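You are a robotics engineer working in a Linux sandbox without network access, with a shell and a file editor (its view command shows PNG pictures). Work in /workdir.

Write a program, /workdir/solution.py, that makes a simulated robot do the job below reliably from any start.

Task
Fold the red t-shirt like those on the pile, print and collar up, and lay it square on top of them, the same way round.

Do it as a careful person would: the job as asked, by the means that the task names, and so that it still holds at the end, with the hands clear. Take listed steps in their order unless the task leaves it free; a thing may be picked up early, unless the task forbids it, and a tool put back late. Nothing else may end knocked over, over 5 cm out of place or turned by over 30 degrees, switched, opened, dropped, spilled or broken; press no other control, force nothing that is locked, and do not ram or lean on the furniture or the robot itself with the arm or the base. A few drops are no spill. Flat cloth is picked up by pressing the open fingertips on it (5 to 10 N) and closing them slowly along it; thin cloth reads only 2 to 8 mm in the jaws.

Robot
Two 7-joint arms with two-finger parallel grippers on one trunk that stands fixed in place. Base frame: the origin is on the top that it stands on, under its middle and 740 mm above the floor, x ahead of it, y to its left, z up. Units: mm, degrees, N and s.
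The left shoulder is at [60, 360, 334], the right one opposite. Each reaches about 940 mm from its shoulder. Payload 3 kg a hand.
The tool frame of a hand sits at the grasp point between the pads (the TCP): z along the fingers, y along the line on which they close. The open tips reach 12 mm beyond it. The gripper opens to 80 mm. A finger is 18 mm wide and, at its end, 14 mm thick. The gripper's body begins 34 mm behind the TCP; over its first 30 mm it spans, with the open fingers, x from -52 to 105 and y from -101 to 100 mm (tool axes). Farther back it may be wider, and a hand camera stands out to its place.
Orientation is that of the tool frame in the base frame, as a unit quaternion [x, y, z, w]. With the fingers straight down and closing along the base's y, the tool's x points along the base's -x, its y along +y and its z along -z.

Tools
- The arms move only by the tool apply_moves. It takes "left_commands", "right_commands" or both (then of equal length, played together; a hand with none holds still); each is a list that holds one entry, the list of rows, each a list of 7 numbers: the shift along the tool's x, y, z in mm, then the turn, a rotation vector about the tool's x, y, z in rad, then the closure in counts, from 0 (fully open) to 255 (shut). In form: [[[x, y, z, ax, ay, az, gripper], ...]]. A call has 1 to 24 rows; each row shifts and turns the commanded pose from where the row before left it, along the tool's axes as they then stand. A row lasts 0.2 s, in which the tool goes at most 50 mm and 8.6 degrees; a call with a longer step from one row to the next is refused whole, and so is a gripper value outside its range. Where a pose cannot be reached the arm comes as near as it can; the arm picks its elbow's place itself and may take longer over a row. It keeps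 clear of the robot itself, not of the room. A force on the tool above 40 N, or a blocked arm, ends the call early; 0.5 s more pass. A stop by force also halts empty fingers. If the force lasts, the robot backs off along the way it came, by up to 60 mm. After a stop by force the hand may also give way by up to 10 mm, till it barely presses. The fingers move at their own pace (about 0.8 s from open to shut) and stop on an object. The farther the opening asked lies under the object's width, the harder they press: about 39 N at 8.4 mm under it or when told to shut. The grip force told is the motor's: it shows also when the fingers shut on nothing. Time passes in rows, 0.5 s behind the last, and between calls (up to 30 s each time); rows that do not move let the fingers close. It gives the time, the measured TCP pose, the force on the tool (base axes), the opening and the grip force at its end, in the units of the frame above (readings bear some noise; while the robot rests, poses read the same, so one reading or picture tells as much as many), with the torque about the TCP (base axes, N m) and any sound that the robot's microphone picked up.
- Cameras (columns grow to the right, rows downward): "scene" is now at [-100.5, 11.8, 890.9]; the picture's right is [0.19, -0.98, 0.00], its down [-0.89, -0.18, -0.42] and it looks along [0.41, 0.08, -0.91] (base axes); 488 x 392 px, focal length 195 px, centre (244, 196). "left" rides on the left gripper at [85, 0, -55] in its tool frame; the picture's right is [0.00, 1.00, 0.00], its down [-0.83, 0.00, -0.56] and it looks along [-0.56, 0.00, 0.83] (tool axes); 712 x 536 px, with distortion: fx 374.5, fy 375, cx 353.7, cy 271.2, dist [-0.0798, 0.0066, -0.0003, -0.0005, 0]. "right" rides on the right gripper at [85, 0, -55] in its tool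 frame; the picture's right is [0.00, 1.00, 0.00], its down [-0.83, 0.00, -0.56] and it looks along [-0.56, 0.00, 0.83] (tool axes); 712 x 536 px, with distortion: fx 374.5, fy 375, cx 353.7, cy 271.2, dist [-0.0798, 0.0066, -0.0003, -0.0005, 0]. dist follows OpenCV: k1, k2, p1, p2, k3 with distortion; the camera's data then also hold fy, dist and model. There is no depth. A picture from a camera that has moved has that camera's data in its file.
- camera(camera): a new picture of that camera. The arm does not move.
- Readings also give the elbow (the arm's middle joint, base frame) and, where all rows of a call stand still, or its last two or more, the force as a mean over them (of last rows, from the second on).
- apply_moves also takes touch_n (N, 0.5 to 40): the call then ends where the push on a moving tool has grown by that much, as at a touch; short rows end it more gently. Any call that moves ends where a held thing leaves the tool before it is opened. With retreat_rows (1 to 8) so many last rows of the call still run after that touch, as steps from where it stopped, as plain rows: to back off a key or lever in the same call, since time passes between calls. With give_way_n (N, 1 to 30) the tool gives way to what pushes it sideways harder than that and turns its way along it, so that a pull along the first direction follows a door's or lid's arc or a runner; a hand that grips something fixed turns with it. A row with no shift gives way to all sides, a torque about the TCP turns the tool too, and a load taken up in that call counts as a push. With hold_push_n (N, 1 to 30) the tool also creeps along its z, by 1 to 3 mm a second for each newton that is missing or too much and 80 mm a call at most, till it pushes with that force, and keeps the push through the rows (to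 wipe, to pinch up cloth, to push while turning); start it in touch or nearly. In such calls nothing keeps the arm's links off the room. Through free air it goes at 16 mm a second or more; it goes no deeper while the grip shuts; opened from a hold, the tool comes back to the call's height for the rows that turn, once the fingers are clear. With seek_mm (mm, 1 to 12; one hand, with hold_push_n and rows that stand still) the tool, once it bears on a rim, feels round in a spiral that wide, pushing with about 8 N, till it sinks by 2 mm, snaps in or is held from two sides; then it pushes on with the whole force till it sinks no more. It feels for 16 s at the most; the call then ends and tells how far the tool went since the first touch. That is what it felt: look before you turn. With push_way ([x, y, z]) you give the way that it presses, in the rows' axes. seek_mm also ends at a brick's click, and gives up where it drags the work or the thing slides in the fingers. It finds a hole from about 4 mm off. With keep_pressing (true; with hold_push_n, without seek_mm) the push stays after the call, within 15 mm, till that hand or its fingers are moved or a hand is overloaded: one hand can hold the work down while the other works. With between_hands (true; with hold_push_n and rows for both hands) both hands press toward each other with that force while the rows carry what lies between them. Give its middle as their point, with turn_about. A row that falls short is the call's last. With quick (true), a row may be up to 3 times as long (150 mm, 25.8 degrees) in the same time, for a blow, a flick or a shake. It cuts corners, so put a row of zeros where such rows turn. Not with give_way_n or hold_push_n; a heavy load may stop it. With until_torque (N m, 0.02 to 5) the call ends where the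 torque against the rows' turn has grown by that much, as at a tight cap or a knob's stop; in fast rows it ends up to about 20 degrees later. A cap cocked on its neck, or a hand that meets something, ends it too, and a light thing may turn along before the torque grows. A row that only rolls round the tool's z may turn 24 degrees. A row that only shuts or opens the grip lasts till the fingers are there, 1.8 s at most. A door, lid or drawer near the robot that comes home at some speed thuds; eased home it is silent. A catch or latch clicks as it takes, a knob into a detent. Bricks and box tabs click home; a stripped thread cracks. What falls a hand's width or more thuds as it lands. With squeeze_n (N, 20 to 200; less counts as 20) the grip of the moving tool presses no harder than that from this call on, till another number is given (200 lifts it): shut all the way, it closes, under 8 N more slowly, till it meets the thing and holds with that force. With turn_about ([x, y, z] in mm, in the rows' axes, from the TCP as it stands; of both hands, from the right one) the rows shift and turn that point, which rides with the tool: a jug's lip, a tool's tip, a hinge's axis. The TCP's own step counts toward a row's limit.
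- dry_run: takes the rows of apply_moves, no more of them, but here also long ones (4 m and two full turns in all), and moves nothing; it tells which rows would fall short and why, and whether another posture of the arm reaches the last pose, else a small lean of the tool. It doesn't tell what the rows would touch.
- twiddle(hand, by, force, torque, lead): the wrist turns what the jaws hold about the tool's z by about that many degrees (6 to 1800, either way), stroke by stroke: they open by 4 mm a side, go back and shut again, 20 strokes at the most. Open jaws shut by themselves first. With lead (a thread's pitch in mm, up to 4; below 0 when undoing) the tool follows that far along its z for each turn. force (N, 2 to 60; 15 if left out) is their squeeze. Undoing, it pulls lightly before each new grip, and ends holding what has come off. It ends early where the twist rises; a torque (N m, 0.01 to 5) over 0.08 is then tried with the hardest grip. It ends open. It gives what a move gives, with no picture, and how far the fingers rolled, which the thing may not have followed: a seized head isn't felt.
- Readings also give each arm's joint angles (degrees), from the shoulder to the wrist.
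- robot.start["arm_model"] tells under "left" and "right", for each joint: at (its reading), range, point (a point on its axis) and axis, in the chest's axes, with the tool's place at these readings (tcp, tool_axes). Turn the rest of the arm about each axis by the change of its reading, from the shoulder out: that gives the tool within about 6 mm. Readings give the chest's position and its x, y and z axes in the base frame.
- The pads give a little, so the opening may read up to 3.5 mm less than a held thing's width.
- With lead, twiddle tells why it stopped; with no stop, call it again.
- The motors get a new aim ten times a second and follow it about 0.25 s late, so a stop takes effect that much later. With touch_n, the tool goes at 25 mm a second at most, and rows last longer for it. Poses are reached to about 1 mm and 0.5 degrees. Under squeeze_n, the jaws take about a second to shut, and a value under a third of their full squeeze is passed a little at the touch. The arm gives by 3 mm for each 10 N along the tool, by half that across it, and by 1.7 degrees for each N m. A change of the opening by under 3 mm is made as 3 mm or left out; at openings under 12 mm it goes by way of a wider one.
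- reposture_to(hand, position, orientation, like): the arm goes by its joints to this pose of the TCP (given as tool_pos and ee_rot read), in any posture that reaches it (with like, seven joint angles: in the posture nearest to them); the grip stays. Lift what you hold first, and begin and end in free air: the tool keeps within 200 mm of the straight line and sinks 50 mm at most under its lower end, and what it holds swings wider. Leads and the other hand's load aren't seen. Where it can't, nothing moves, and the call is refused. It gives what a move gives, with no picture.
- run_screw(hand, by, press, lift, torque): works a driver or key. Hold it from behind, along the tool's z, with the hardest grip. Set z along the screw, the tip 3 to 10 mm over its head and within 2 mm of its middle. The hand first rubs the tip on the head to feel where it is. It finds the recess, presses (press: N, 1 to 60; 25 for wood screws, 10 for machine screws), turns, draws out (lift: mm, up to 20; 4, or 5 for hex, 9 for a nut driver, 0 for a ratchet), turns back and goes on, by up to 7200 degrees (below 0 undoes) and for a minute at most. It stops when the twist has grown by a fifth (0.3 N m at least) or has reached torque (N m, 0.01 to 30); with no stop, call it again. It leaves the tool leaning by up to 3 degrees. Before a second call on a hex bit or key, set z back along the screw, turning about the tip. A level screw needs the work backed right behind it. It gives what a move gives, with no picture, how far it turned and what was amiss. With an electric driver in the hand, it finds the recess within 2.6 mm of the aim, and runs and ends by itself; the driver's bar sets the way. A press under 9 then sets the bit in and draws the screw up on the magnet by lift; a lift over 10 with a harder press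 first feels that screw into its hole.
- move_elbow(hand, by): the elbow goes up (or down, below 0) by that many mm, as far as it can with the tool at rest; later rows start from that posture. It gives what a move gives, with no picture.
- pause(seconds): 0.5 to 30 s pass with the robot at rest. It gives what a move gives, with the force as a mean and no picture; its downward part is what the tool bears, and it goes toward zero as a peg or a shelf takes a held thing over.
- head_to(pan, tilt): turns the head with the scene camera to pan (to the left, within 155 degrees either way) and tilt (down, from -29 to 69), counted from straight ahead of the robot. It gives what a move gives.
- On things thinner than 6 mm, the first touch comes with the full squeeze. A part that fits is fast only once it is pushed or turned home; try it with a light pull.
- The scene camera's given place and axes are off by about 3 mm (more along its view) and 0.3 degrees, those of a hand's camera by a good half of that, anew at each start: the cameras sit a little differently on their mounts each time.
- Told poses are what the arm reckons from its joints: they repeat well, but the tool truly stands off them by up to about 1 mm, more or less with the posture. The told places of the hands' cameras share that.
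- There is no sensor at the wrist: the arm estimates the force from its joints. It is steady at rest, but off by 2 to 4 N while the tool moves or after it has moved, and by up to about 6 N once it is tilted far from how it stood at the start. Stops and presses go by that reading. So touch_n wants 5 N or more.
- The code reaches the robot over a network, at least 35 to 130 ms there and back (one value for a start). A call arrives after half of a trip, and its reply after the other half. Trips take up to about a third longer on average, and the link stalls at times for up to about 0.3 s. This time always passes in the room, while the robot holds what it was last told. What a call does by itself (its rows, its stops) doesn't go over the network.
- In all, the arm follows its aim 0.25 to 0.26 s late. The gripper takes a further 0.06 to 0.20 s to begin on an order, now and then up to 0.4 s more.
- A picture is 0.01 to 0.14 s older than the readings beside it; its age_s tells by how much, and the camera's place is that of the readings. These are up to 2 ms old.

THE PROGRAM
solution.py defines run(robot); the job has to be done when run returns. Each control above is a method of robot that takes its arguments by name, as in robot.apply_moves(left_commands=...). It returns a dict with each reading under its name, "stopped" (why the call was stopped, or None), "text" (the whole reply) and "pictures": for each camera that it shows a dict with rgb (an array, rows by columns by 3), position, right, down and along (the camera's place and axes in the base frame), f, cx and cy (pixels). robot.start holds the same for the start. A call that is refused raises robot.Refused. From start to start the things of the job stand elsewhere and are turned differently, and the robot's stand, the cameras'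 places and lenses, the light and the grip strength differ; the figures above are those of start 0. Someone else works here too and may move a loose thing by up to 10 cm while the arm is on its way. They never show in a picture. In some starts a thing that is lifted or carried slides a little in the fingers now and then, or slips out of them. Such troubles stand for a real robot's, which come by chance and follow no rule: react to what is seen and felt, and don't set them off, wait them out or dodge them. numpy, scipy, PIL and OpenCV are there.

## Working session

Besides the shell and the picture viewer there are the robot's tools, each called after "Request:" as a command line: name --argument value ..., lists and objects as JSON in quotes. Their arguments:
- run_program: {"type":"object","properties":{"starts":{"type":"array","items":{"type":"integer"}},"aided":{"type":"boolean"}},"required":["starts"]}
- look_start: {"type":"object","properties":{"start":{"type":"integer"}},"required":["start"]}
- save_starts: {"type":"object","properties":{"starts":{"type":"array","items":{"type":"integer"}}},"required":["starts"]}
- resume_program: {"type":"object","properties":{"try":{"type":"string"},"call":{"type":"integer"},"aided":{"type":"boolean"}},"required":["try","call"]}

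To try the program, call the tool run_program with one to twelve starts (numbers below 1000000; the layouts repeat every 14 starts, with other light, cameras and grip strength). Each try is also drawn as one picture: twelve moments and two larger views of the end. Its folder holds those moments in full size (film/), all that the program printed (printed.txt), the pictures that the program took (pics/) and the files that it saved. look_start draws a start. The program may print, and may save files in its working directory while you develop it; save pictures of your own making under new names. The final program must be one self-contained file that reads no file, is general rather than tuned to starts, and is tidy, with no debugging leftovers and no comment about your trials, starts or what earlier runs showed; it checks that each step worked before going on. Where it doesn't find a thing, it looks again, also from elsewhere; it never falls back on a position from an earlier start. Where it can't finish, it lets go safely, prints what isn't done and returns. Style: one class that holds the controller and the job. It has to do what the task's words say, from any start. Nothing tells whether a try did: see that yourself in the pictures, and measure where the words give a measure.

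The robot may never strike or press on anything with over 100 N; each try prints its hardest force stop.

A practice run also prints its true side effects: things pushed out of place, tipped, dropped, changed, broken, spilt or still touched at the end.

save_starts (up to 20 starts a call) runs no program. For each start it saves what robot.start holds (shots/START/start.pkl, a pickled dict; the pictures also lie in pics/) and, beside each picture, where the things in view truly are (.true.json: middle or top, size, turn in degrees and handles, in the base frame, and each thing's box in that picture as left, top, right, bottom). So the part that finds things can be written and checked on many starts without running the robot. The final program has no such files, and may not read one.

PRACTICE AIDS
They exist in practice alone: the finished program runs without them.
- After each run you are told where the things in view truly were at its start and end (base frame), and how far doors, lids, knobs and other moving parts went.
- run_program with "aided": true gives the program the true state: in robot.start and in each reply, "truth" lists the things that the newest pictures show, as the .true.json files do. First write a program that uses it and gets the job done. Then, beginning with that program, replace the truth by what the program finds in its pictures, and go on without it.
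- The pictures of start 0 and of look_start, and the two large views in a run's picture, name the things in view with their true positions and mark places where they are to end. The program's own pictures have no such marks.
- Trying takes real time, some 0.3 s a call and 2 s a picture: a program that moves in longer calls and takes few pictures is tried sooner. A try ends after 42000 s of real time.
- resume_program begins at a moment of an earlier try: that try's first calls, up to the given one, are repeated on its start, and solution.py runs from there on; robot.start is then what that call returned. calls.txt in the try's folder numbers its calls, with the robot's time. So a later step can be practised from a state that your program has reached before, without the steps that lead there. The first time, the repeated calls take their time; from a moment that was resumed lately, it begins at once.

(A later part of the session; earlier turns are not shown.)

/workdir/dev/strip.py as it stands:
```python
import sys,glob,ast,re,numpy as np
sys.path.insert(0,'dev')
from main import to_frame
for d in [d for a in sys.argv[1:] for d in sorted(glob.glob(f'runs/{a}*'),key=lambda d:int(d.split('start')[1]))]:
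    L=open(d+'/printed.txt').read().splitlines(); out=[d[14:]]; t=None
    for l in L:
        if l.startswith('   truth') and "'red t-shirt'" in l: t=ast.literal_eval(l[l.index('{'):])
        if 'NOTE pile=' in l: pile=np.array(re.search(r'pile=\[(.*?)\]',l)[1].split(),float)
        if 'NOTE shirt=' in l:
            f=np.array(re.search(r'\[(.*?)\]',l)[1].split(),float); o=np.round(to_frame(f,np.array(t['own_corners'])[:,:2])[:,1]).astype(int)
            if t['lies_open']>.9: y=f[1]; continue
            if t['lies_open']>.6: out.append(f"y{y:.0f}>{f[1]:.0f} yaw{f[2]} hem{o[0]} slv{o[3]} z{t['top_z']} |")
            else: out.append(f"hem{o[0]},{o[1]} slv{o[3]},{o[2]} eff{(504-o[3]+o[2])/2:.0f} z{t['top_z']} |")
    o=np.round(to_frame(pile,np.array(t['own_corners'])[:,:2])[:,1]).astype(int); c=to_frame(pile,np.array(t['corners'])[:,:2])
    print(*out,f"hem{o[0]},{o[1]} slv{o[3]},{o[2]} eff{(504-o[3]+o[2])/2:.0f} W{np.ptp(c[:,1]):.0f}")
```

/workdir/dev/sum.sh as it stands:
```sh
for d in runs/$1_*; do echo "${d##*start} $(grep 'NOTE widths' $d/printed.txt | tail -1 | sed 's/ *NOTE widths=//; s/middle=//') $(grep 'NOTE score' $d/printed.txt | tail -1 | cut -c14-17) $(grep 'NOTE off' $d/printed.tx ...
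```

View /tmp/e.png

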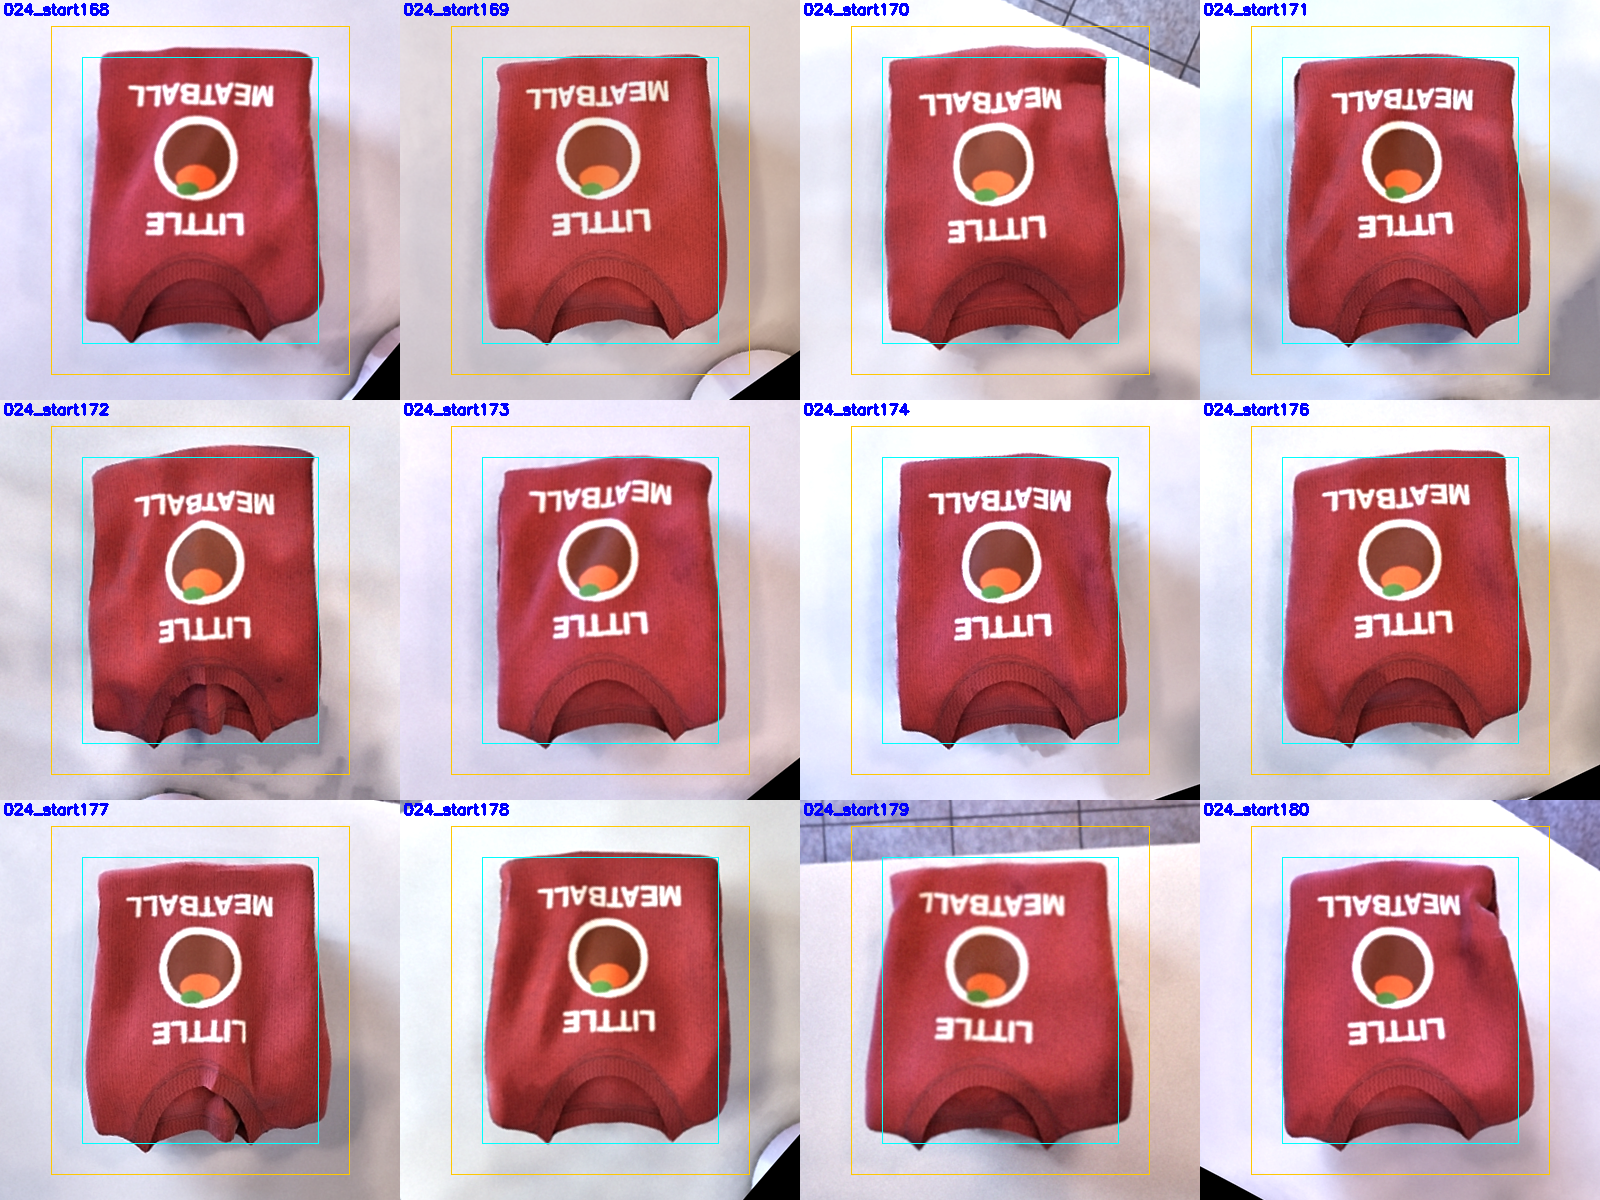

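```bash
cd /workdir; ls; ls dev; bash dev/sum.sh 026; python3 dev/reg.py 026 | sed 's/\.//g; s/fwd.*//'; python3 dev/strip.py 026; python3 dev/ev.py 026
```

```text
dev
pics
runs
shots
solution.py
start0
base.py
clear.py
e1.py
e2.py
e3.py
ed.py
ev.py
hooks.py
kin.py
main.py
main_020.py
mkvar.py
mock.py
mont.py
reg.py
strip.py
sum.sh
sv.py
t_clear.py
t_post.py
util.py
var.py
184 [175. 174.2 173.3] [-3.9 -3. -2. ] 0.87 off=[-15.8 10.7] yaw=-2.5 lo=[-119.9 -105.1] hi=[117.3 106.1] 
186 [171.3 170.2 169.1] [-1.9 -2.7 -3.5] 0.88 off=[-10.8 8.5] yaw=-3.5 lo=[-116.9 -103.9] hi=[115.9 100.9] 
191 [164.9 169.5 174.1] [-2.9 -1. 0.9] 0.77 off=[-9.6 11.7] yaw=-1.5 lo=[-119.8 -90.2] hi=[117. 100.6] 
193 [172.4 172.2 172.1] [-3.2 -3. -2.8] 0.74 off=[-9.8 9.5] yaw=1.0 lo=[-117.1 -93.9] hi=[113.7 100.6] 
194 [164.7 167.4 170.2] [-0.7 0.4 1.5] 0.81 off=[-10.7 14.1] yaw=-5.0 lo=[-118. -87.2] hi=[119.5 102.8] 
195 [165.5 168.3 171.2] [-2. -0.7 0.6] 0.86 off=[-10.2 6.1] yaw=-0.5 lo=[-115.6 -99.6] hi=[112.6 91.7] 
200 [171.6 171.8 171.9] [-0.4 -1.2 -2.1] 0.76 off=[-12.2 11.3] yaw=-5.5 lo=[-120.1 -103.4] hi=[119.3 104.6] 
207 [155.4 164.8 174.1] [3.4 1.9 0.4] 0.84 off=[-12.7 -2.1] yaw=2.0 lo=[-122.6 -96.6] hi=[116.5 88.2] 
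209 [165.1 168.3 171.5] [-1. -0.3 0.5] 0.86 off=[-5. 14.8] yaw=-6.5 lo=[-114.9 -88. ] hi=[116.2 107.5] 
214 [177.7 175.9 174.2] [ 3.3 1.5 -0.2] 0.73 off=[-10.6 10.7] yaw=-6.5 lo=[-119.6 -90.6] hi=[116.5 108.8] 
221 [178.4 176. 173.6] [-0.5 -2.4 -4.4] 0.77 off=[-11.2 0.3] yaw=1.0 lo=[-121. -110.2] hi=[116.7 89.2] 
223 [169.7 168.6 167.4] [-3. 0.4 3.8] 0.75 off=[-8.7 4.5] yaw=-2.0 lo=[-119.2 -98.9] hi=[118.6 97.4] 
184 L2 24 24 29 strip [175 174] final [199 205 186 177] grow 30 
186 L4 24 27 30 strip [171 170] final [203 197 181 171] grow 32 
191 L9 24 27 30 strip [165 170] final [188 187 178 171] grow 23 
193 L11 24 27 30 strip [172 172] final [189 189 174 167] grow 17 
194 L12 23 26 32 strip [165 167] final [188 183 175 168] grow 23 
195 L13 24 27 30 strip [166 168] final [186 186 174 168] grow 21 
200 L4 23 26 32 strip [172 172] final [200 203 184 172] grow 31 
207 L11 23 26 32 strip [155 165] final [177 180 170 162] grow 25 
209 L13 23 26 32 strip [165 168] final [194 189 179 167] grow 29 
214 L4 24 24 29 strip [178 176] final [193 191 182 177] grow 15 
221 L11 24 24 29 strip [178 176] final [193 193 179 171] grow 14 
223 L13 24 24 29 strip [170 169] final [189 185 173 162] grow 20 
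184 y-2>-95 yaw-0.7 hem-24 slv48 z21 | hem-16,31 slv63,-28 eff206 z23 | hem-51,35 slv15,-40 eff224 W182
186 y-3>-96 yaw0.3 hem-27 slv42 z24 | hem-16,25 slv60,-36 eff204 z25 | hem-21,20 slv20,-46 eff219 W203
191 y-3>-97 yaw-0.1 hem-25 slv42 z20 | hem-21,17 slv64,-36 eff202 z24 | hem-22,20 slv15,-43 eff223 W176
193 y-45>-98 yaw-0.3 hem-23 slv50 z20 | hem-16,18 slv66,-42 eff198 z23 | hem-11,19 slv23,-51 eff215 W184
194 y-4>-96 yaw0.3 hem-25 slv48 z24 | hem-19,26 slv68,-48 eff194 z26 | hem-3,13 slv3,-46 eff228 W176
195 y-5>-94 yaw0.2 hem-27 slv58 z21 | hem-20,27 slv70,-48 eff193 z24 | hem-61,24 slv-12,-65 eff226 W176
200 y-4>-95 yaw0.6 hem-28 slv45 z23 | hem-18,33 slv65,-57 eff191 z26 | hem-41,22 slv22,-40 eff221 W198
207 y-42>-94 yaw0.7 hem-26 slv27 z19 | hem-26,34 slv35,-44 eff212 z25 | hem-10,13 slv24,-56 eff212 W178
209 y-7>-98 yaw0.0 hem-25 slv61 z20 | hem-20,26 slv73,-51 eff190 z24 | hem-51,13 slv7,-23 eff237 W186
214 y-1>-90 yaw0.8 hem-26 slv50 z22 | hem-22,29 slv58,-46 eff200 z25 | hem-32,12 slv-9,-21 eff246 W200
221 y-42>-93 yaw0.0 hem-25 slv58 z22 | hem-17,22 slv58,-57 eff194 z22 | hem-49,0 slv7,-49 eff224 W194
223 y-2>-92 yaw-0.0 hem-29 slv57 z20 | hem-15,27 slv70,-29 eff202 z24 | hem-10,23 slv7,-40 eff228 W184
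026_start184 corners [[108,-85,79],[113,86,80],[-103,94,68],[-94,-88,62]] hem [[-77,-50],[-63,36]] neck [-107,13] mid [10,0] top 103 0.3
026_start186 corners [[108,-91,78],[111,79,74],[-96,99,74],[-89,-104,64]] hem [[-70,-22],[-66,19]] neck [-104,14] mid [10,-3] top 98 0.29
026_start191 corners [[103,-80,77],[113,88,78],[-101,95,76],[-98,-81,82]] hem [[-80,-22],[-74,21]] neck [-102,5] mid [10,4] top 100 0.27
026_start193 corners [[109,-79,76],[105,88,72],[-100,92,77],[-89,-92,68]] hem [[-82,-11],[-66,19]] neck [-101,6] mid [7,2] top 98 0.27
026_start194 corners [[110,-77,81],[117,80,80],[-98,98,78],[-98,-70,63]] hem [[-63,-3],[-56,13]] neck [-103,21] mid [15,5] top 100 0.27
026_start195 corners [[106,-79,72],[108,81,73],[-101,80,72],[-87,-96,70]] hem [[-80,-64],[-60,21]] neck [-99,1] mid [9,-4] top 106 0.26
026_start200 corners [[114,-78,79],[112,81,75],[-100,97,75],[-89,-101,64]] hem [[-78,-41],[-71,22]] neck [-106,18] mid [11,0] top 98 0.29
026_start207 corners [[107,78,78],[-102,83,70],[-100,-95,71],[109,-80,79]] hem [[-78,-11],[-60,12]] neck [-108,-10] mid [8,-3] top 97 0.27
026_start209 corners [[113,84,77],[-87,110,62],[-93,-72,69],[100,-77,72]] hem [[-83,-52],[-74,12]] neck [-98,24] mid [9,7] top 105 0.26
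026_start214 corners [[107,-89,78],[108,89,70],[-95,109,76],[-99,-75,70]] hem [[-76,-31],[-71,13]] neck [-102,19] mid [12,3] top 100 0.29
026_start221 corners [[113,-86,78],[97,87,71],[-99,87,62],[-88,-107,72]] hem [[-88,-53],[-69,-4]] neck [-104,-4] mid [6,-9] top 96 0.28
026_start223 corners [[115,76,74],[-97,93,77],[-94,-91,69],[107,-78,79]] hem [[-74,-12],[-74,21]] neck [-103,5] mid [10,-1] top 97 0.28
```

```bash
cd /workdir; cat dev/main.py | head -520
```

```text
"""Folds a red t-shirt like those on a pile and lays it square on top of them.

The shirt stays print up throughout. Both hands pinch it on a fold line, lift it till the
part beyond the line hangs free and lower it on a slant, so that this part lands underneath.
That is done for the right side, for the left side and, onto the pile, for the lower half.
After each step the shirt is looked at again, and what is seen decides on the next step.

A frame is (x, y, yaw in degrees) on the table; its first axis runs from collar to hem and its
second to the left of that. A pose is (position, rotation) of a hand. Lengths are in mm.
"""
import cv2
import numpy as np
from scipy import ndimage
from scipy.optimize import least_squares
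from scipy.spatial import cKDTree
from scipy.spatial.transform import Rotation

# The robot
HANDS = ("left", "right")
SIDE = {"left": 1, "right": -1}
SHOULDER = {hand: np.array([60.0, 360.0 * SIDE[hand], 334.0]) for hand in HANDS}
CAMERA = np.array([85.0, 0.0, -55.0])   # place of a hand's camera in the tool frame
GAZE = 25                               # degrees from the fingers to the middle of its free view
FINGER_LINE = 0.26                      # the fingers show below this line (in focal lengths)
TIPS = 12                               # the fingertips reach this far beyond the TCP
HAND_LENGTH = 207                       # from the TCP to the last joint
WRIST_OFFSET = 88
ARM_REACH = 709                         # from the shoulder to the wrist
BODY = np.array([[30, 100, -34], [-30, 100, -34], [30, -100, -34], [-30, -100, -34],
                 [105, 35, -34], [105, -35, -34]])    # lowest corners of a gripper's body
ELBOW_UP = [25, 0, 0, 130, 0, 60, -160]               # joint angles of a posture clear of the room
UP = np.array([0.0, 0.0, 1.0])
CORNER = np.array([162.0, -170.0])      # the left hand goes no nearer to the trunk or the right arm

# The folds
SIDE_MARGIN = {-1: (0, -1), 1: (-5, -7)}    # pinches beyond the pile's width, at shoulder and hem
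BEND = 15                                   # length of cloth that goes into the last bend
GRIP_ACROSS = 39                            # side by side, the hands are this far from the middle
GRIP_SPLAY = 24                             # and lean apart by so many degrees as they pinch,
CARRY_SPLAY = 30                            # and by so many as they carry
LAY_END = (-11, 2)                          # where they let go, from the middle of the pile's edge
LAY_TURN = 1.5                              # degrees by which the cloth lands askew of the hands

# Seeing
CELL = 1.5
MAP = np.array([-100.0, -600.0]) + CELL * np.moveaxis(np.indices((600, 970), dtype=np.float32), 0, -1)
RED = 0.18
PRINT_MATCH = 0.45

TOLERANCE = 25
MOST_STEPS = 9
STEPS = ("fold the right side under", "fold the left side under",
         "fold the lower half under", "lay it square on the pile")


def axes(yaw):
    """The two level axes of a frame, as rows."""
    cos, sin = np.cos(np.radians(yaw)), np.sin(np.radians(yaw))
    return np.array([[cos, sin], [-sin, cos]])


def to_base(frame, points):
    return np.asarray(points) @ axes(frame[2]) + frame[:2]


def to_frame(frame, points):
    return (np.asarray(points) - frame[:2]) @ axes(frame[2]).T


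def frame_at(frame, point):
    """The same frame with its origin at this point of it."""
    return np.append(to_base(frame, point), frame[2])


def spot(frame, along, across, height):
    return np.append(to_base(frame, [along, across]), height)


def lattice(size):
    """The cells of a map of this size around the origin."""
    shape = np.round(np.asarray(size) / CELL).astype(int)
    return CELL * (np.moveaxis(np.indices(shape), 0, -1) - (shape - 1) / 2)


def wrap(angle):
    return (angle + 180) % 360 - 180


def fingers_down(yaw, tilt=0.0, roll=0.0):
    """At yaw 0 the camera is on the robot's side; tilt swings the fingers toward the camera."""
    return Rotation.from_euler("ZYX", [yaw, 180 + tilt, roll], degrees=True)


def about_up(yaw):
    return Rotation.from_euler("z", yaw, degrees=True)


def split_turn(hand, turn):
    """A hand's rotation as a yaw, counted within its wrist's range, and the lean that is left."""
    _, _, z, w = (turn * fingers_down(0).inv()).as_quat()
    yaw = wrap(2 * np.degrees(np.arctan2(z, w)) + 90 * SIDE[hand]) - 90 * SIDE[hand]
    return yaw, about_up(-yaw) * turn


class ShirtFolder:
    def __init__(self, robot):
        self.robot = robot
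        self.state = robot.start
        self.gap = {hand: self.state[hand + "_finger_gap"] for hand in HANDS}
        self.rest = None        # while the hands are on cloth: the poses in which to let go of it
        self.steps_done = 0
        self.shirt = None       # frame at the middle of the hem
        self.shirt_patch = None
        self.outline = None     # of the flat shirt, in its frame
        self.design = None      # map of the print
        self.design_at = None   # the print's middle in the shirt's frame
        self.pile = None        # frame at the middle of the pile's top
        self.pile_patch = None
        self.pile_size = None
        self.pile_top = 50      # a guess till it is measured
        self.pile_design_at = None

    # ------------------------------------------------------------------ moving

    def pose(self, hand):
        return (np.array(self.state[hand + "_tool_pos"], float),
                Rotation.from_quat(self.state[hand + "_ee_rot"]))

    def poses(self, hands=HANDS):
        return {hand: self.pose(hand) for hand in hands}

    @staticmethod
    def shifted(poses, shift):
        return {hand: (place + shift, turn) for hand, (place, turn) in poses.items()}

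    def rows(self, hand, poses, gaps):
        rows = []
        for (place, turn), (goal, goal_turn), gap in zip([self.pose(hand)] + poses, poses, gaps):
            rows.append(turn.inv().apply(goal - place).tolist()
                        + (turn.inv() * goal_turn).as_rotvec().tolist()
                        + [float(np.clip(255 * (1 - gap / 80), 0, 255))])
        return rows

    def plan(self, stops, step, least_rows):
        """Cuts the straight ways through the stops, each {hand: pose}, into poses a row apart."""
        way = [self.poses(stops[0])]
        for stop in stops:
            legs, count = {}, least_rows
            for hand, (goal, goal_turn) in stop.items():
                place, turn = way[-1][hand]
                yaw, lean = split_turn(hand, turn)
                goal_yaw, goal_lean = split_turn(hand, goal_turn)
                swing = (lean.inv() * goal_lean).as_rotvec()
                legs[hand] = place, goal - place, yaw, goal_yaw - yaw, lean, swing
                angle = np.hypot(goal_yaw - yaw, np.degrees(np.linalg.norm(swing)))
                count = int(np.ceil(max(count, np.linalg.norm(goal - place) / step, angle / 7.8)))
            for part in np.arange(1, count + 1) / count:
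                way.append({hand: (place + part * shift,
                                   about_up(yaw + part * spin) * lean * Rotation.from_rotvec(part * swing))
                            for hand, (place, shift, yaw, spin, lean, swing) in legs.items()})
        return way[1:]

    def travel(self, *stops, step=45, least_rows=1, gap=None, tries=3, **options):
        """Moves the hands through the stops, while their fingers go evenly to the gap."""
        way = self.plan(stops, step, least_rows)
        commands = {}
        for hand in way[0]:
            gaps = np.linspace(self.gap[hand], self.gap[hand] if gap is None else gap, len(way) + 1)[1:25]
            commands[hand + "_commands"] = [self.rows(hand, [poses[hand] for poses in way[:24]], gaps)]
            self.gap[hand] = gaps[-1]
        self.state = self.robot.apply_moves(**commands, **options)
        self.trace(way[:24])
        reason, left_over = self.state["stopped"], way[24:]
        if reason:
            # The arms may stall as they avoid each other; they then go on from where they are.
            if "other arm" not in reason or tries == 1:
                raise RuntimeError(reason)
            nearest = np.argmin([sum(np.linalg.norm(place - self.pose(hand)[0])
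                                     for hand, (place, _) in poses.items()) for poses in way])
            left_over, tries = way[nearest + 1:] or way[-1:], tries - 1
        if left_over:
            self.travel(*left_over, step=step, gap=gap, tries=tries, **options)

    def raise_elbows(self):
        """Undoes any drift of the elbows toward the wall or the other arm; the hands stay."""
        for hand in HANDS:
            try:
                self.state = self.robot.reposture_to(hand=hand, position=self.state[hand + "_tool_pos"],
                                                     orientation=self.state[hand + "_ee_rot"], like=ELBOW_UP)
            except self.robot.Refused as refusal:
                print(f"The {hand} arm keeps its posture: {refusal}")
        self.trace([self.poses()])

    def press_on(self, poses):
        """Comes down gently to the poses, which are on the cloth, and presses the fingertips on it."""
        self.rest = self.shifted(poses, 10 * UP)
        self.travel(*[self.shifted(poses, height * UP) for height in (35, 20, 10, 5, 3, 2, 1, 0)])
        self.travel(self.poses(), least_rows=2, hold_push_n=7)

    def approach(self, poses, gap):
        """Goes over the poses, and makes sure that the shirt still lies as it was seen."""
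        self.travel(self.shifted(poses, 55 * UP), gap=gap)
        if self.has_moved(self.picture("scene"), self.shirt_patch, 15, self.pile_patch):
            raise RuntimeError("the shirt was moved")

    def pinch(self, poses, gap, shift=0.0):
        self.approach(poses, gap)
        self.press_on(poses)
        self.travel(self.shifted(self.poses(), shift), least_rows=5, gap=0, hold_push_n=7)
        self.check_hold()

    def check_hold(self):
        for hand in HANDS:
            if self.state[hand + "_finger_gap"] < 1.0:
                raise RuntimeError(f"the {hand} hand holds no cloth")

    def let_go(self, away=None):
        """Opens the fingers and takes them off the cloth: to these poses, or else back and up."""
        self.travel(self.poses(), gap=max(33, *self.gap.values()))
        self.rest = None
        self.travel(away or {hand: (place + 40 * UP - turn.apply(30 * UP), turn)
                             for hand, (place, turn) in self.poses().items()}, step=28)

    def put_down(self):
        """After a setback: lowers what the hands still hold and lets go of it."""
        if self.rest:
            self.travel(self.rest, step=20)
            self.let_go()

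    @staticmethod
    def side_by_side(hand, frame, along, height, roll, splay, twist=0.0, across=None):
        """Pose with the fingertips at this place, closing along the frame, the camera outward.

        Roll points the fingers toward the collar, and splay leans the hand away from the other.
        """
        turn = (Rotation.from_euler("ZY", [frame[2] + twist, roll], degrees=True)
                * fingers_down(-90 * SIDE[hand], -splay))
        return spot(frame, along, SIDE[hand] * (across or GRIP_ACROSS), height) - turn.apply(TIPS * UP), turn

    @staticmethod
    def excess(hand, place, turn):
        """By how much a pose overstretches the arm and comes too near the left shoulder."""
        fingers = turn.apply(UP)
        flange = place - HAND_LENGTH * fingers
        inward = np.cross(fingers, np.cross(SHOULDER[hand] - flange, fingers))
        wrist = flange + WRIST_OFFSET * inward / np.linalg.norm(inward)
        parts = np.vstack([place + turn.apply([[0, 100, -50], [0, -100, -50], [105, 0, -60]]), wrist])
        room = np.linalg.norm((parts - SHOULDER["left"])[:, :2], axis=1)
        return np.maximum(0, np.append(np.linalg.norm(wrist - SHOULDER[hand]) - ARM_REACH,
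                                       np.array([110, 110, 100, 180]) - room))

    def within_reach(self, hand, frame, along, height, roll):
        """Like side_by_side, but leaning the hand as the arm's reach and the pile under it demand."""
        def pose_for(change):
            return self.side_by_side(hand, frame, along + 0.15 * change[1],
                                     *(change + [height, roll, CARRY_SPLAY, 0]))

        def cost(change):
            place, turn = pose_for(change)
            body = place + turn.apply(BODY)
            floor = np.where(to_frame(frame, body[:, :2])[:, 0] < along - 50, self.pile_top + 35, 12)
            return np.concatenate([change / [8, 25, 10, 15], self.excess(hand, place, turn) / 2,
                                   np.maximum(0, floor - body[:, 2]) / 2])

        return pose_for(least_squares(cost, np.ones(4), bounds=([0, -90, 0, -30], [20, 20, 25, 10])).x)

    @staticmethod
    def view_pose(target, yaw, slant, distance):
        """Pose of a hand whose camera has the target in the middle of its free view."""
        turn = fingers_down(yaw, GAZE - slant)
        gaze = np.array([-np.sin(np.radians(GAZE)), 0, np.cos(np.radians(GAZE))])
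        return target - turn.apply(distance * gaze + CAMERA), turn

    # ------------------------------------------------------------------ seeing

    def picture(self, camera):
        return dict(self.robot.camera(camera=camera)["pictures"][camera], camera=camera)

    @staticmethod
    def redness(picture, points, height):
        """How red the picture is at these places of a level plane; NaN where it doesn't show them."""
        red, green, blue = np.moveaxis(np.asarray(picture["rgb"], np.float32), -1, 0)
        score = (red - green - 1.5 * np.maximum(green - blue, 0)) / (red + green + 20)
        camera_axes = np.array([picture["right"], picture["down"], picture["along"]]).T
        seen = points @ camera_axes[:2] + (height * UP - picture["position"]) @ camera_axes
        depth = np.maximum(seen[..., 2], 1.0)
        x, y = np.clip(seen[..., 0] / depth, -3, 3), np.clip(seen[..., 1] / depth, -3, 3)
        if picture.get("dist") is not None:
            k1, k2, p1, p2, k3 = picture["dist"]
            r2 = x * x + y * y
            gain = 1 + r2 * (k1 + r2 * (k2 + r2 * k3))
            x, y = (x * gain + 2 * p1 * x * y + p2 * (r2 + 2 * x * x),
                    y * gain + p1 * (r2 + 2 * y * y) + 2 * p2 * x * y)
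        column = picture["cx"] + picture["f"] * x
        row = picture["cy"] + picture.get("fy", picture["f"]) * y
        values = cv2.remap(score, column.astype(np.float32), row.astype(np.float32),
                           cv2.INTER_LINEAR, borderValue=np.nan)
        if picture["camera"] in HANDS:
            values[y > FINGER_LINE] = np.nan
        return values

    @staticmethod
    def patches(redness):
        """The red patches on a map of the table, the largest first."""
        red = redness > RED
        solid = ndimage.binary_fill_holes(ndimage.binary_closing(red, iterations=2))
        labels, count = ndimage.label(ndimage.binary_opening(solid, iterations=3))
        areas = np.bincount(labels.ravel()) * CELL ** 2
        unseen = ndimage.binary_dilation(np.isnan(redness), iterations=2)
        found = []
        for label in range(1, count + 1):
            if areas[label] > 5000:
                mask = labels == label
                found.append({"mask": mask,
                              "area": areas[label],
                              "centre": MAP[mask].mean(0),
                              "outline": MAP[mask & ~ndimage.binary_erosion(mask)],
                              "print": MAP[ndimage.binary_erosion(mask, iterations=2) & ~red],
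                              "whole": not (mask & unseen).any()})
        return sorted(found, key=lambda patch: -patch["area"])

    def patch_near(self, redness, place):
        found = [patch for patch in self.patches(redness)
                 if np.linalg.norm(patch["centre"] - place) < 250]
        return min(found, key=lambda patch: np.linalg.norm(patch["centre"] - place), default=None)

    def has_moved(self, picture, patch, height, other):
        """Whether the picture shows red cloth next to where this patch was, the other one aside."""
        cloth = np.minimum(self.redness(picture, MAP, 0), self.redness(picture, MAP, height)) > RED
        to_patch, to_other = (CELL * ndimage.distance_transform_edt(~known["mask"])
                              for known in (patch, other))
        astray = cloth & (to_patch > 20) & (to_patch < 100) & (to_other > 50)
        self.note(astray=[(cloth & (to_patch > m) & (to_patch < 100) & (to_other > 50)).sum() * CELL ** 2 for m in (5, 10, 15, 20)])
        return astray.sum() * CELL ** 2 > 600

    def find_print(self, picture, near, height, about_yaw=0, spread=48):
        """The frame at the middle of the print that lies near a place; None if none shows."""
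        cells = lattice(CELL * np.array(self.design.shape) + 240)
        margin = (np.array(cells.shape[:2]) - self.design.shape) / 2

        def match(yaw):
            frame = np.append(near, wrap(yaw))
            seen = np.nan_to_num(self.redness(picture, to_base(frame, cells), height))
            scores = cv2.matchTemplate(ndimage.gaussian_laplace(np.clip(seen, 0, 2 * RED), 2),
                                       ndimage.gaussian_laplace(self.design, 2), cv2.TM_CCOEFF_NORMED)
            best = np.unravel_index(scores.argmax(), scores.shape)
            return scores[best], frame_at(frame, CELL * (best - margin))

        rough = max(about_yaw + np.arange(-spread, spread + 1, 6), key=lambda yaw: match(yaw)[0])
        score, design = max(map(match, rough + np.arange(-3, 3.1, 0.5)), key=lambda found: found[0])
        self.note(score=float(score), design=design)
        return design if score > PRINT_MATCH else None

    def look_down(self, place, aside=0):
        """A picture by the left hand from straight above a place, or from that far beside it."""
        x, y = place - SHOULDER["left"][:2]
        frame = np.append(place, np.degrees(np.arctan2(y, x)))
        self.travel({"left": self.view_pose(spot(frame, 0, aside, self.pile_top), frame[2], 0, 380)}, gap=80)
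        return self.picture("left")

    def find_things(self):
        """Finds roughly where the shirt and the pile are: the two largest red patches."""
        for head in (None, (15, 65), (45, 60), (-20, 60)):
            if head:
                self.state = self.robot.head_to(pan=head[0], tilt=head[1])
            found = self.patches(self.redness(self.picture("scene"), MAP, self.pile_top / 2))
            if found:
                self.shirt_patch = found[0]
            if len(found) > 1:
                self.pile_patch = found[1]
                return
        if self.shirt_patch is None:
            raise RuntimeError("no red shirt was found")
        for place in SHOULDER["left"][:2] + [[300, 0], [250, 250]]:
            for patch in self.patches(self.redness(self.look_down(place), MAP, self.pile_top / 2)):
                if not (patch["mask"] & self.shirt_patch["mask"]).any():
                    self.pile_patch = patch
                    return
        raise RuntimeError("no pile was found")

    def see_shirt(self):
        """Looks at the shirt on the table from beyond its hem, till all of it is in the picture."""
        middle = self.shirt_patch["centre"]
        for ahead in (375, 375, 335, 415):
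            self.travel({"left": (np.array([430, max(middle[1] + 300, 200), 260]), fingers_down(-180)),
                         "right": self.view_pose(np.array([ahead, middle[1], 0]), 180, GAZE, 560)})
            self.raise_elbows()
            picture = self.picture("right")
            patch = self.patch_near(self.redness(picture, MAP, 3), middle)
            if patch and patch["whole"] and abs(patch["centre"][1] - middle[1]) < 50:
                self.shirt_patch = patch
                return picture
            if patch:
                middle = patch["centre"]
        raise RuntimeError("the shirt could not be seen whole")

    def learn_shirt(self):
        """Notes the flat shirt's outline and print, in the frame that its symmetry gives."""
        picture = self.see_shirt()
        patch = self.shirt_patch
        outline, tree = patch["outline"], cKDTree(patch["outline"])

        def frame_of(guess):
            return frame_at(np.append(patch["centre"], guess[0]), [0, guess[1]])

        def asymmetry(guess):
            frame = frame_of(guess)
            return tree.query(to_base(frame, to_frame(frame, outline[::3]) * [1, -1]))[0]

        rough = min(range(-90, 90, 3), key=lambda yaw: asymmetry([yaw, 0]).mean())
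        middle = frame_of(least_squares(asymmetry, [rough + 0.5, 0.5], loss="cauchy", f_scale=3).x)
        along, across = to_frame(middle, outline).T
        if along[np.abs(across).argmax()] > 0 or abs(middle[2]) > 45 or len(patch["print"]) < 100:
            raise RuntimeError("the shirt doesn't lie print up with its collar toward the robot")
        self.shirt = frame_at(middle, [np.median(along[(along > 0) & (np.abs(across) < 120)]), 0])
        self.outline = to_frame(self.shirt, outline)
        low, high = np.percentile(to_frame(self.shirt, patch["print"]), [1, 99], axis=0)
        self.design_at = (low + high) / 2
        cells = to_base(self.shirt, self.design_at + lattice(high - low + 6))
        self.design = np.clip(self.redness(picture, cells, 3), 0, 2 * RED)

    def locate_shirt(self):
        """Finds the shirt's frame anew, and how many of its sides lie folded under."""
        half = self.pile_size[1] / 2
        shapes = [np.clip(self.outline, [-np.inf, low], [np.inf, high])
                  for low, high in ((-np.inf, np.inf), (-half, np.inf), (-half, half))]
        for _ in range(2):
            picture = self.see_shirt()
            design = self.find_print(picture, self.shirt_patch["centre"], 6)
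            if design is None:
                continue
            guess = frame_at(design, -self.design_at)
            seen = to_frame(guess, self.shirt_patch["outline"])
            misfits = [max(np.percentile(cKDTree(one).query(other)[0], 98)
                           for one, other in ((seen, shape), (shape, seen))) for shape in shapes]
            self.note(misfits=misfits)
            if min(misfits) < 40:
                break
        else:
            raise RuntimeError("the shirt lies crumpled")
        self.steps_done = int(np.argmin(misfits))
        if self.steps_done == 2:
            self.shirt = self.strip_frame(picture, guess)
        else:
            flat = self.outline[self.outline[:, 1] > (60 if self.steps_done else -np.inf)]
            tree = cKDTree(self.shirt_patch["outline"])
            self.shirt = least_squares(lambda frame: tree.query(to_base(frame, flat))[0], guess,
                                       loss="cauchy", f_scale=3).x
        self.note(shirt=self.shirt)

    def strip_frame(self, picture, guess):
        """The frame of the shirt with both sides folded, midway between its long edges."""
        patch = self.patch_near(self.redness(picture, MAP, 8), self.shirt_patch["centre"])
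        along, across = to_frame(guess, patch["outline"]).T
        body = (along > along.min() + 45) & (along < along.max() - 45)
        edges = [np.polyfit(along[edge], across[edge], 1) for edge in (body & (across > 0), body & (across < 0))]
        slope, offset = np.mean(edges, axis=0)
        hem = np.median(along[(along > along.mean()) & (np.abs(across) < 60)])
        self.note(widths=np.polyval(edges[0] - edges[1], [-420, -220, -20]), middle=np.polyval([slope, offset], [-420, -220, -20]))
        return frame_at(guess, [hem, offset + slope * hem]) + [0, 0, np.degrees(slope)]

    def see_pile(self):
        """Two pictures from above, each with all of the pile in it."""
        pictures = []
        for _ in range(6):
            picture = self.look_down(self.pile_patch["centre"], 70 if pictures else -70)
            patch = self.patch_near(self.redness(picture, MAP, self.pile_top), self.pile_patch["centre"])
            if patch is None:
                self.find_things()
                continue
            self.pile_patch = patch
            if patch["whole"]:
                pictures.append(picture)
            if len(pictures) == 2:
                return pictures
        raise RuntimeError("the pile could not be seen whole")

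    def measure_pile(self):
        """Takes the pile's height, size and place from two views, and its way round from the print."""
        for _ in range(2):
            pictures = self.see_pile()
            centre = self.pile_patch["centre"]
            middle = centre + lattice([110, 110])
            top = max(range(5, 160), key=lambda height: np.corrcoef(
                [np.nan_to_num(self.redness(picture, middle, height)).ravel() for picture in pictures])[0, 1])
            design = self.find_print(pictures[1], centre, top, spread=180)
            if design is not None:
                break
        else:
            raise RuntimeError("no print shows on the pile")
        rim = np.minimum(*[self.redness(picture, MAP, top - 8) for picture in pictures])
        self.pile_top, self.pile_patch = top, self.patch_near(rim, centre)
        outline = to_frame(design, self.pile_patch["outline"])
        self.pile_size = np.ptp(outline, axis=0)
        self.pile_design_at = -(outline.min(0) + outline.max(0)) / 2
        self.pile = frame_at(design, -self.pile_design_at)
        self.note(pile=self.pile, size=self.pile_size, top=top, at=self.pile_design_at)

    def follow_pile(self):
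        """With the hands full: finds the pile anew from the head if it has been moved."""
        picture = self.picture("scene")
        if self.has_moved(picture, self.pile_patch, self.pile_top, self.shirt_patch):
            design = self.find_print(picture, self.pile[:2], self.pile_top, self.pile[2])
            if design is not None:
                self.pile = frame_at(design, -self.pile_design_at)

    # ------------------------------------------------------------------ the job

    def fold_line(self, side):
        """The pinches of a side fold in the shirt's frame: at the shoulder and at the hem."""
        at_shoulder, at_hem = self.pile_size[1] / 2 + np.array(SIDE_MARGIN[side])
        shoulder = self.outline[np.abs(np.abs(self.outline[:, 1]) - at_shoulder) < 3, 0].min()
        return {"left": np.array([shoulder + 20, side * at_shoulder]),
                "right": np.array([-25, side * at_hem])}

    def work_place(self):
        """The shirt's frame with its fold lines in reach and room to fold it, clear of the pile."""
        pile = cKDTree(self.pile_patch["outline"])
        for room in range(75, 0, -3):
            frame = np.append(CORNER + [0, room] - self.fold_line(-1)["left"], 0)
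```

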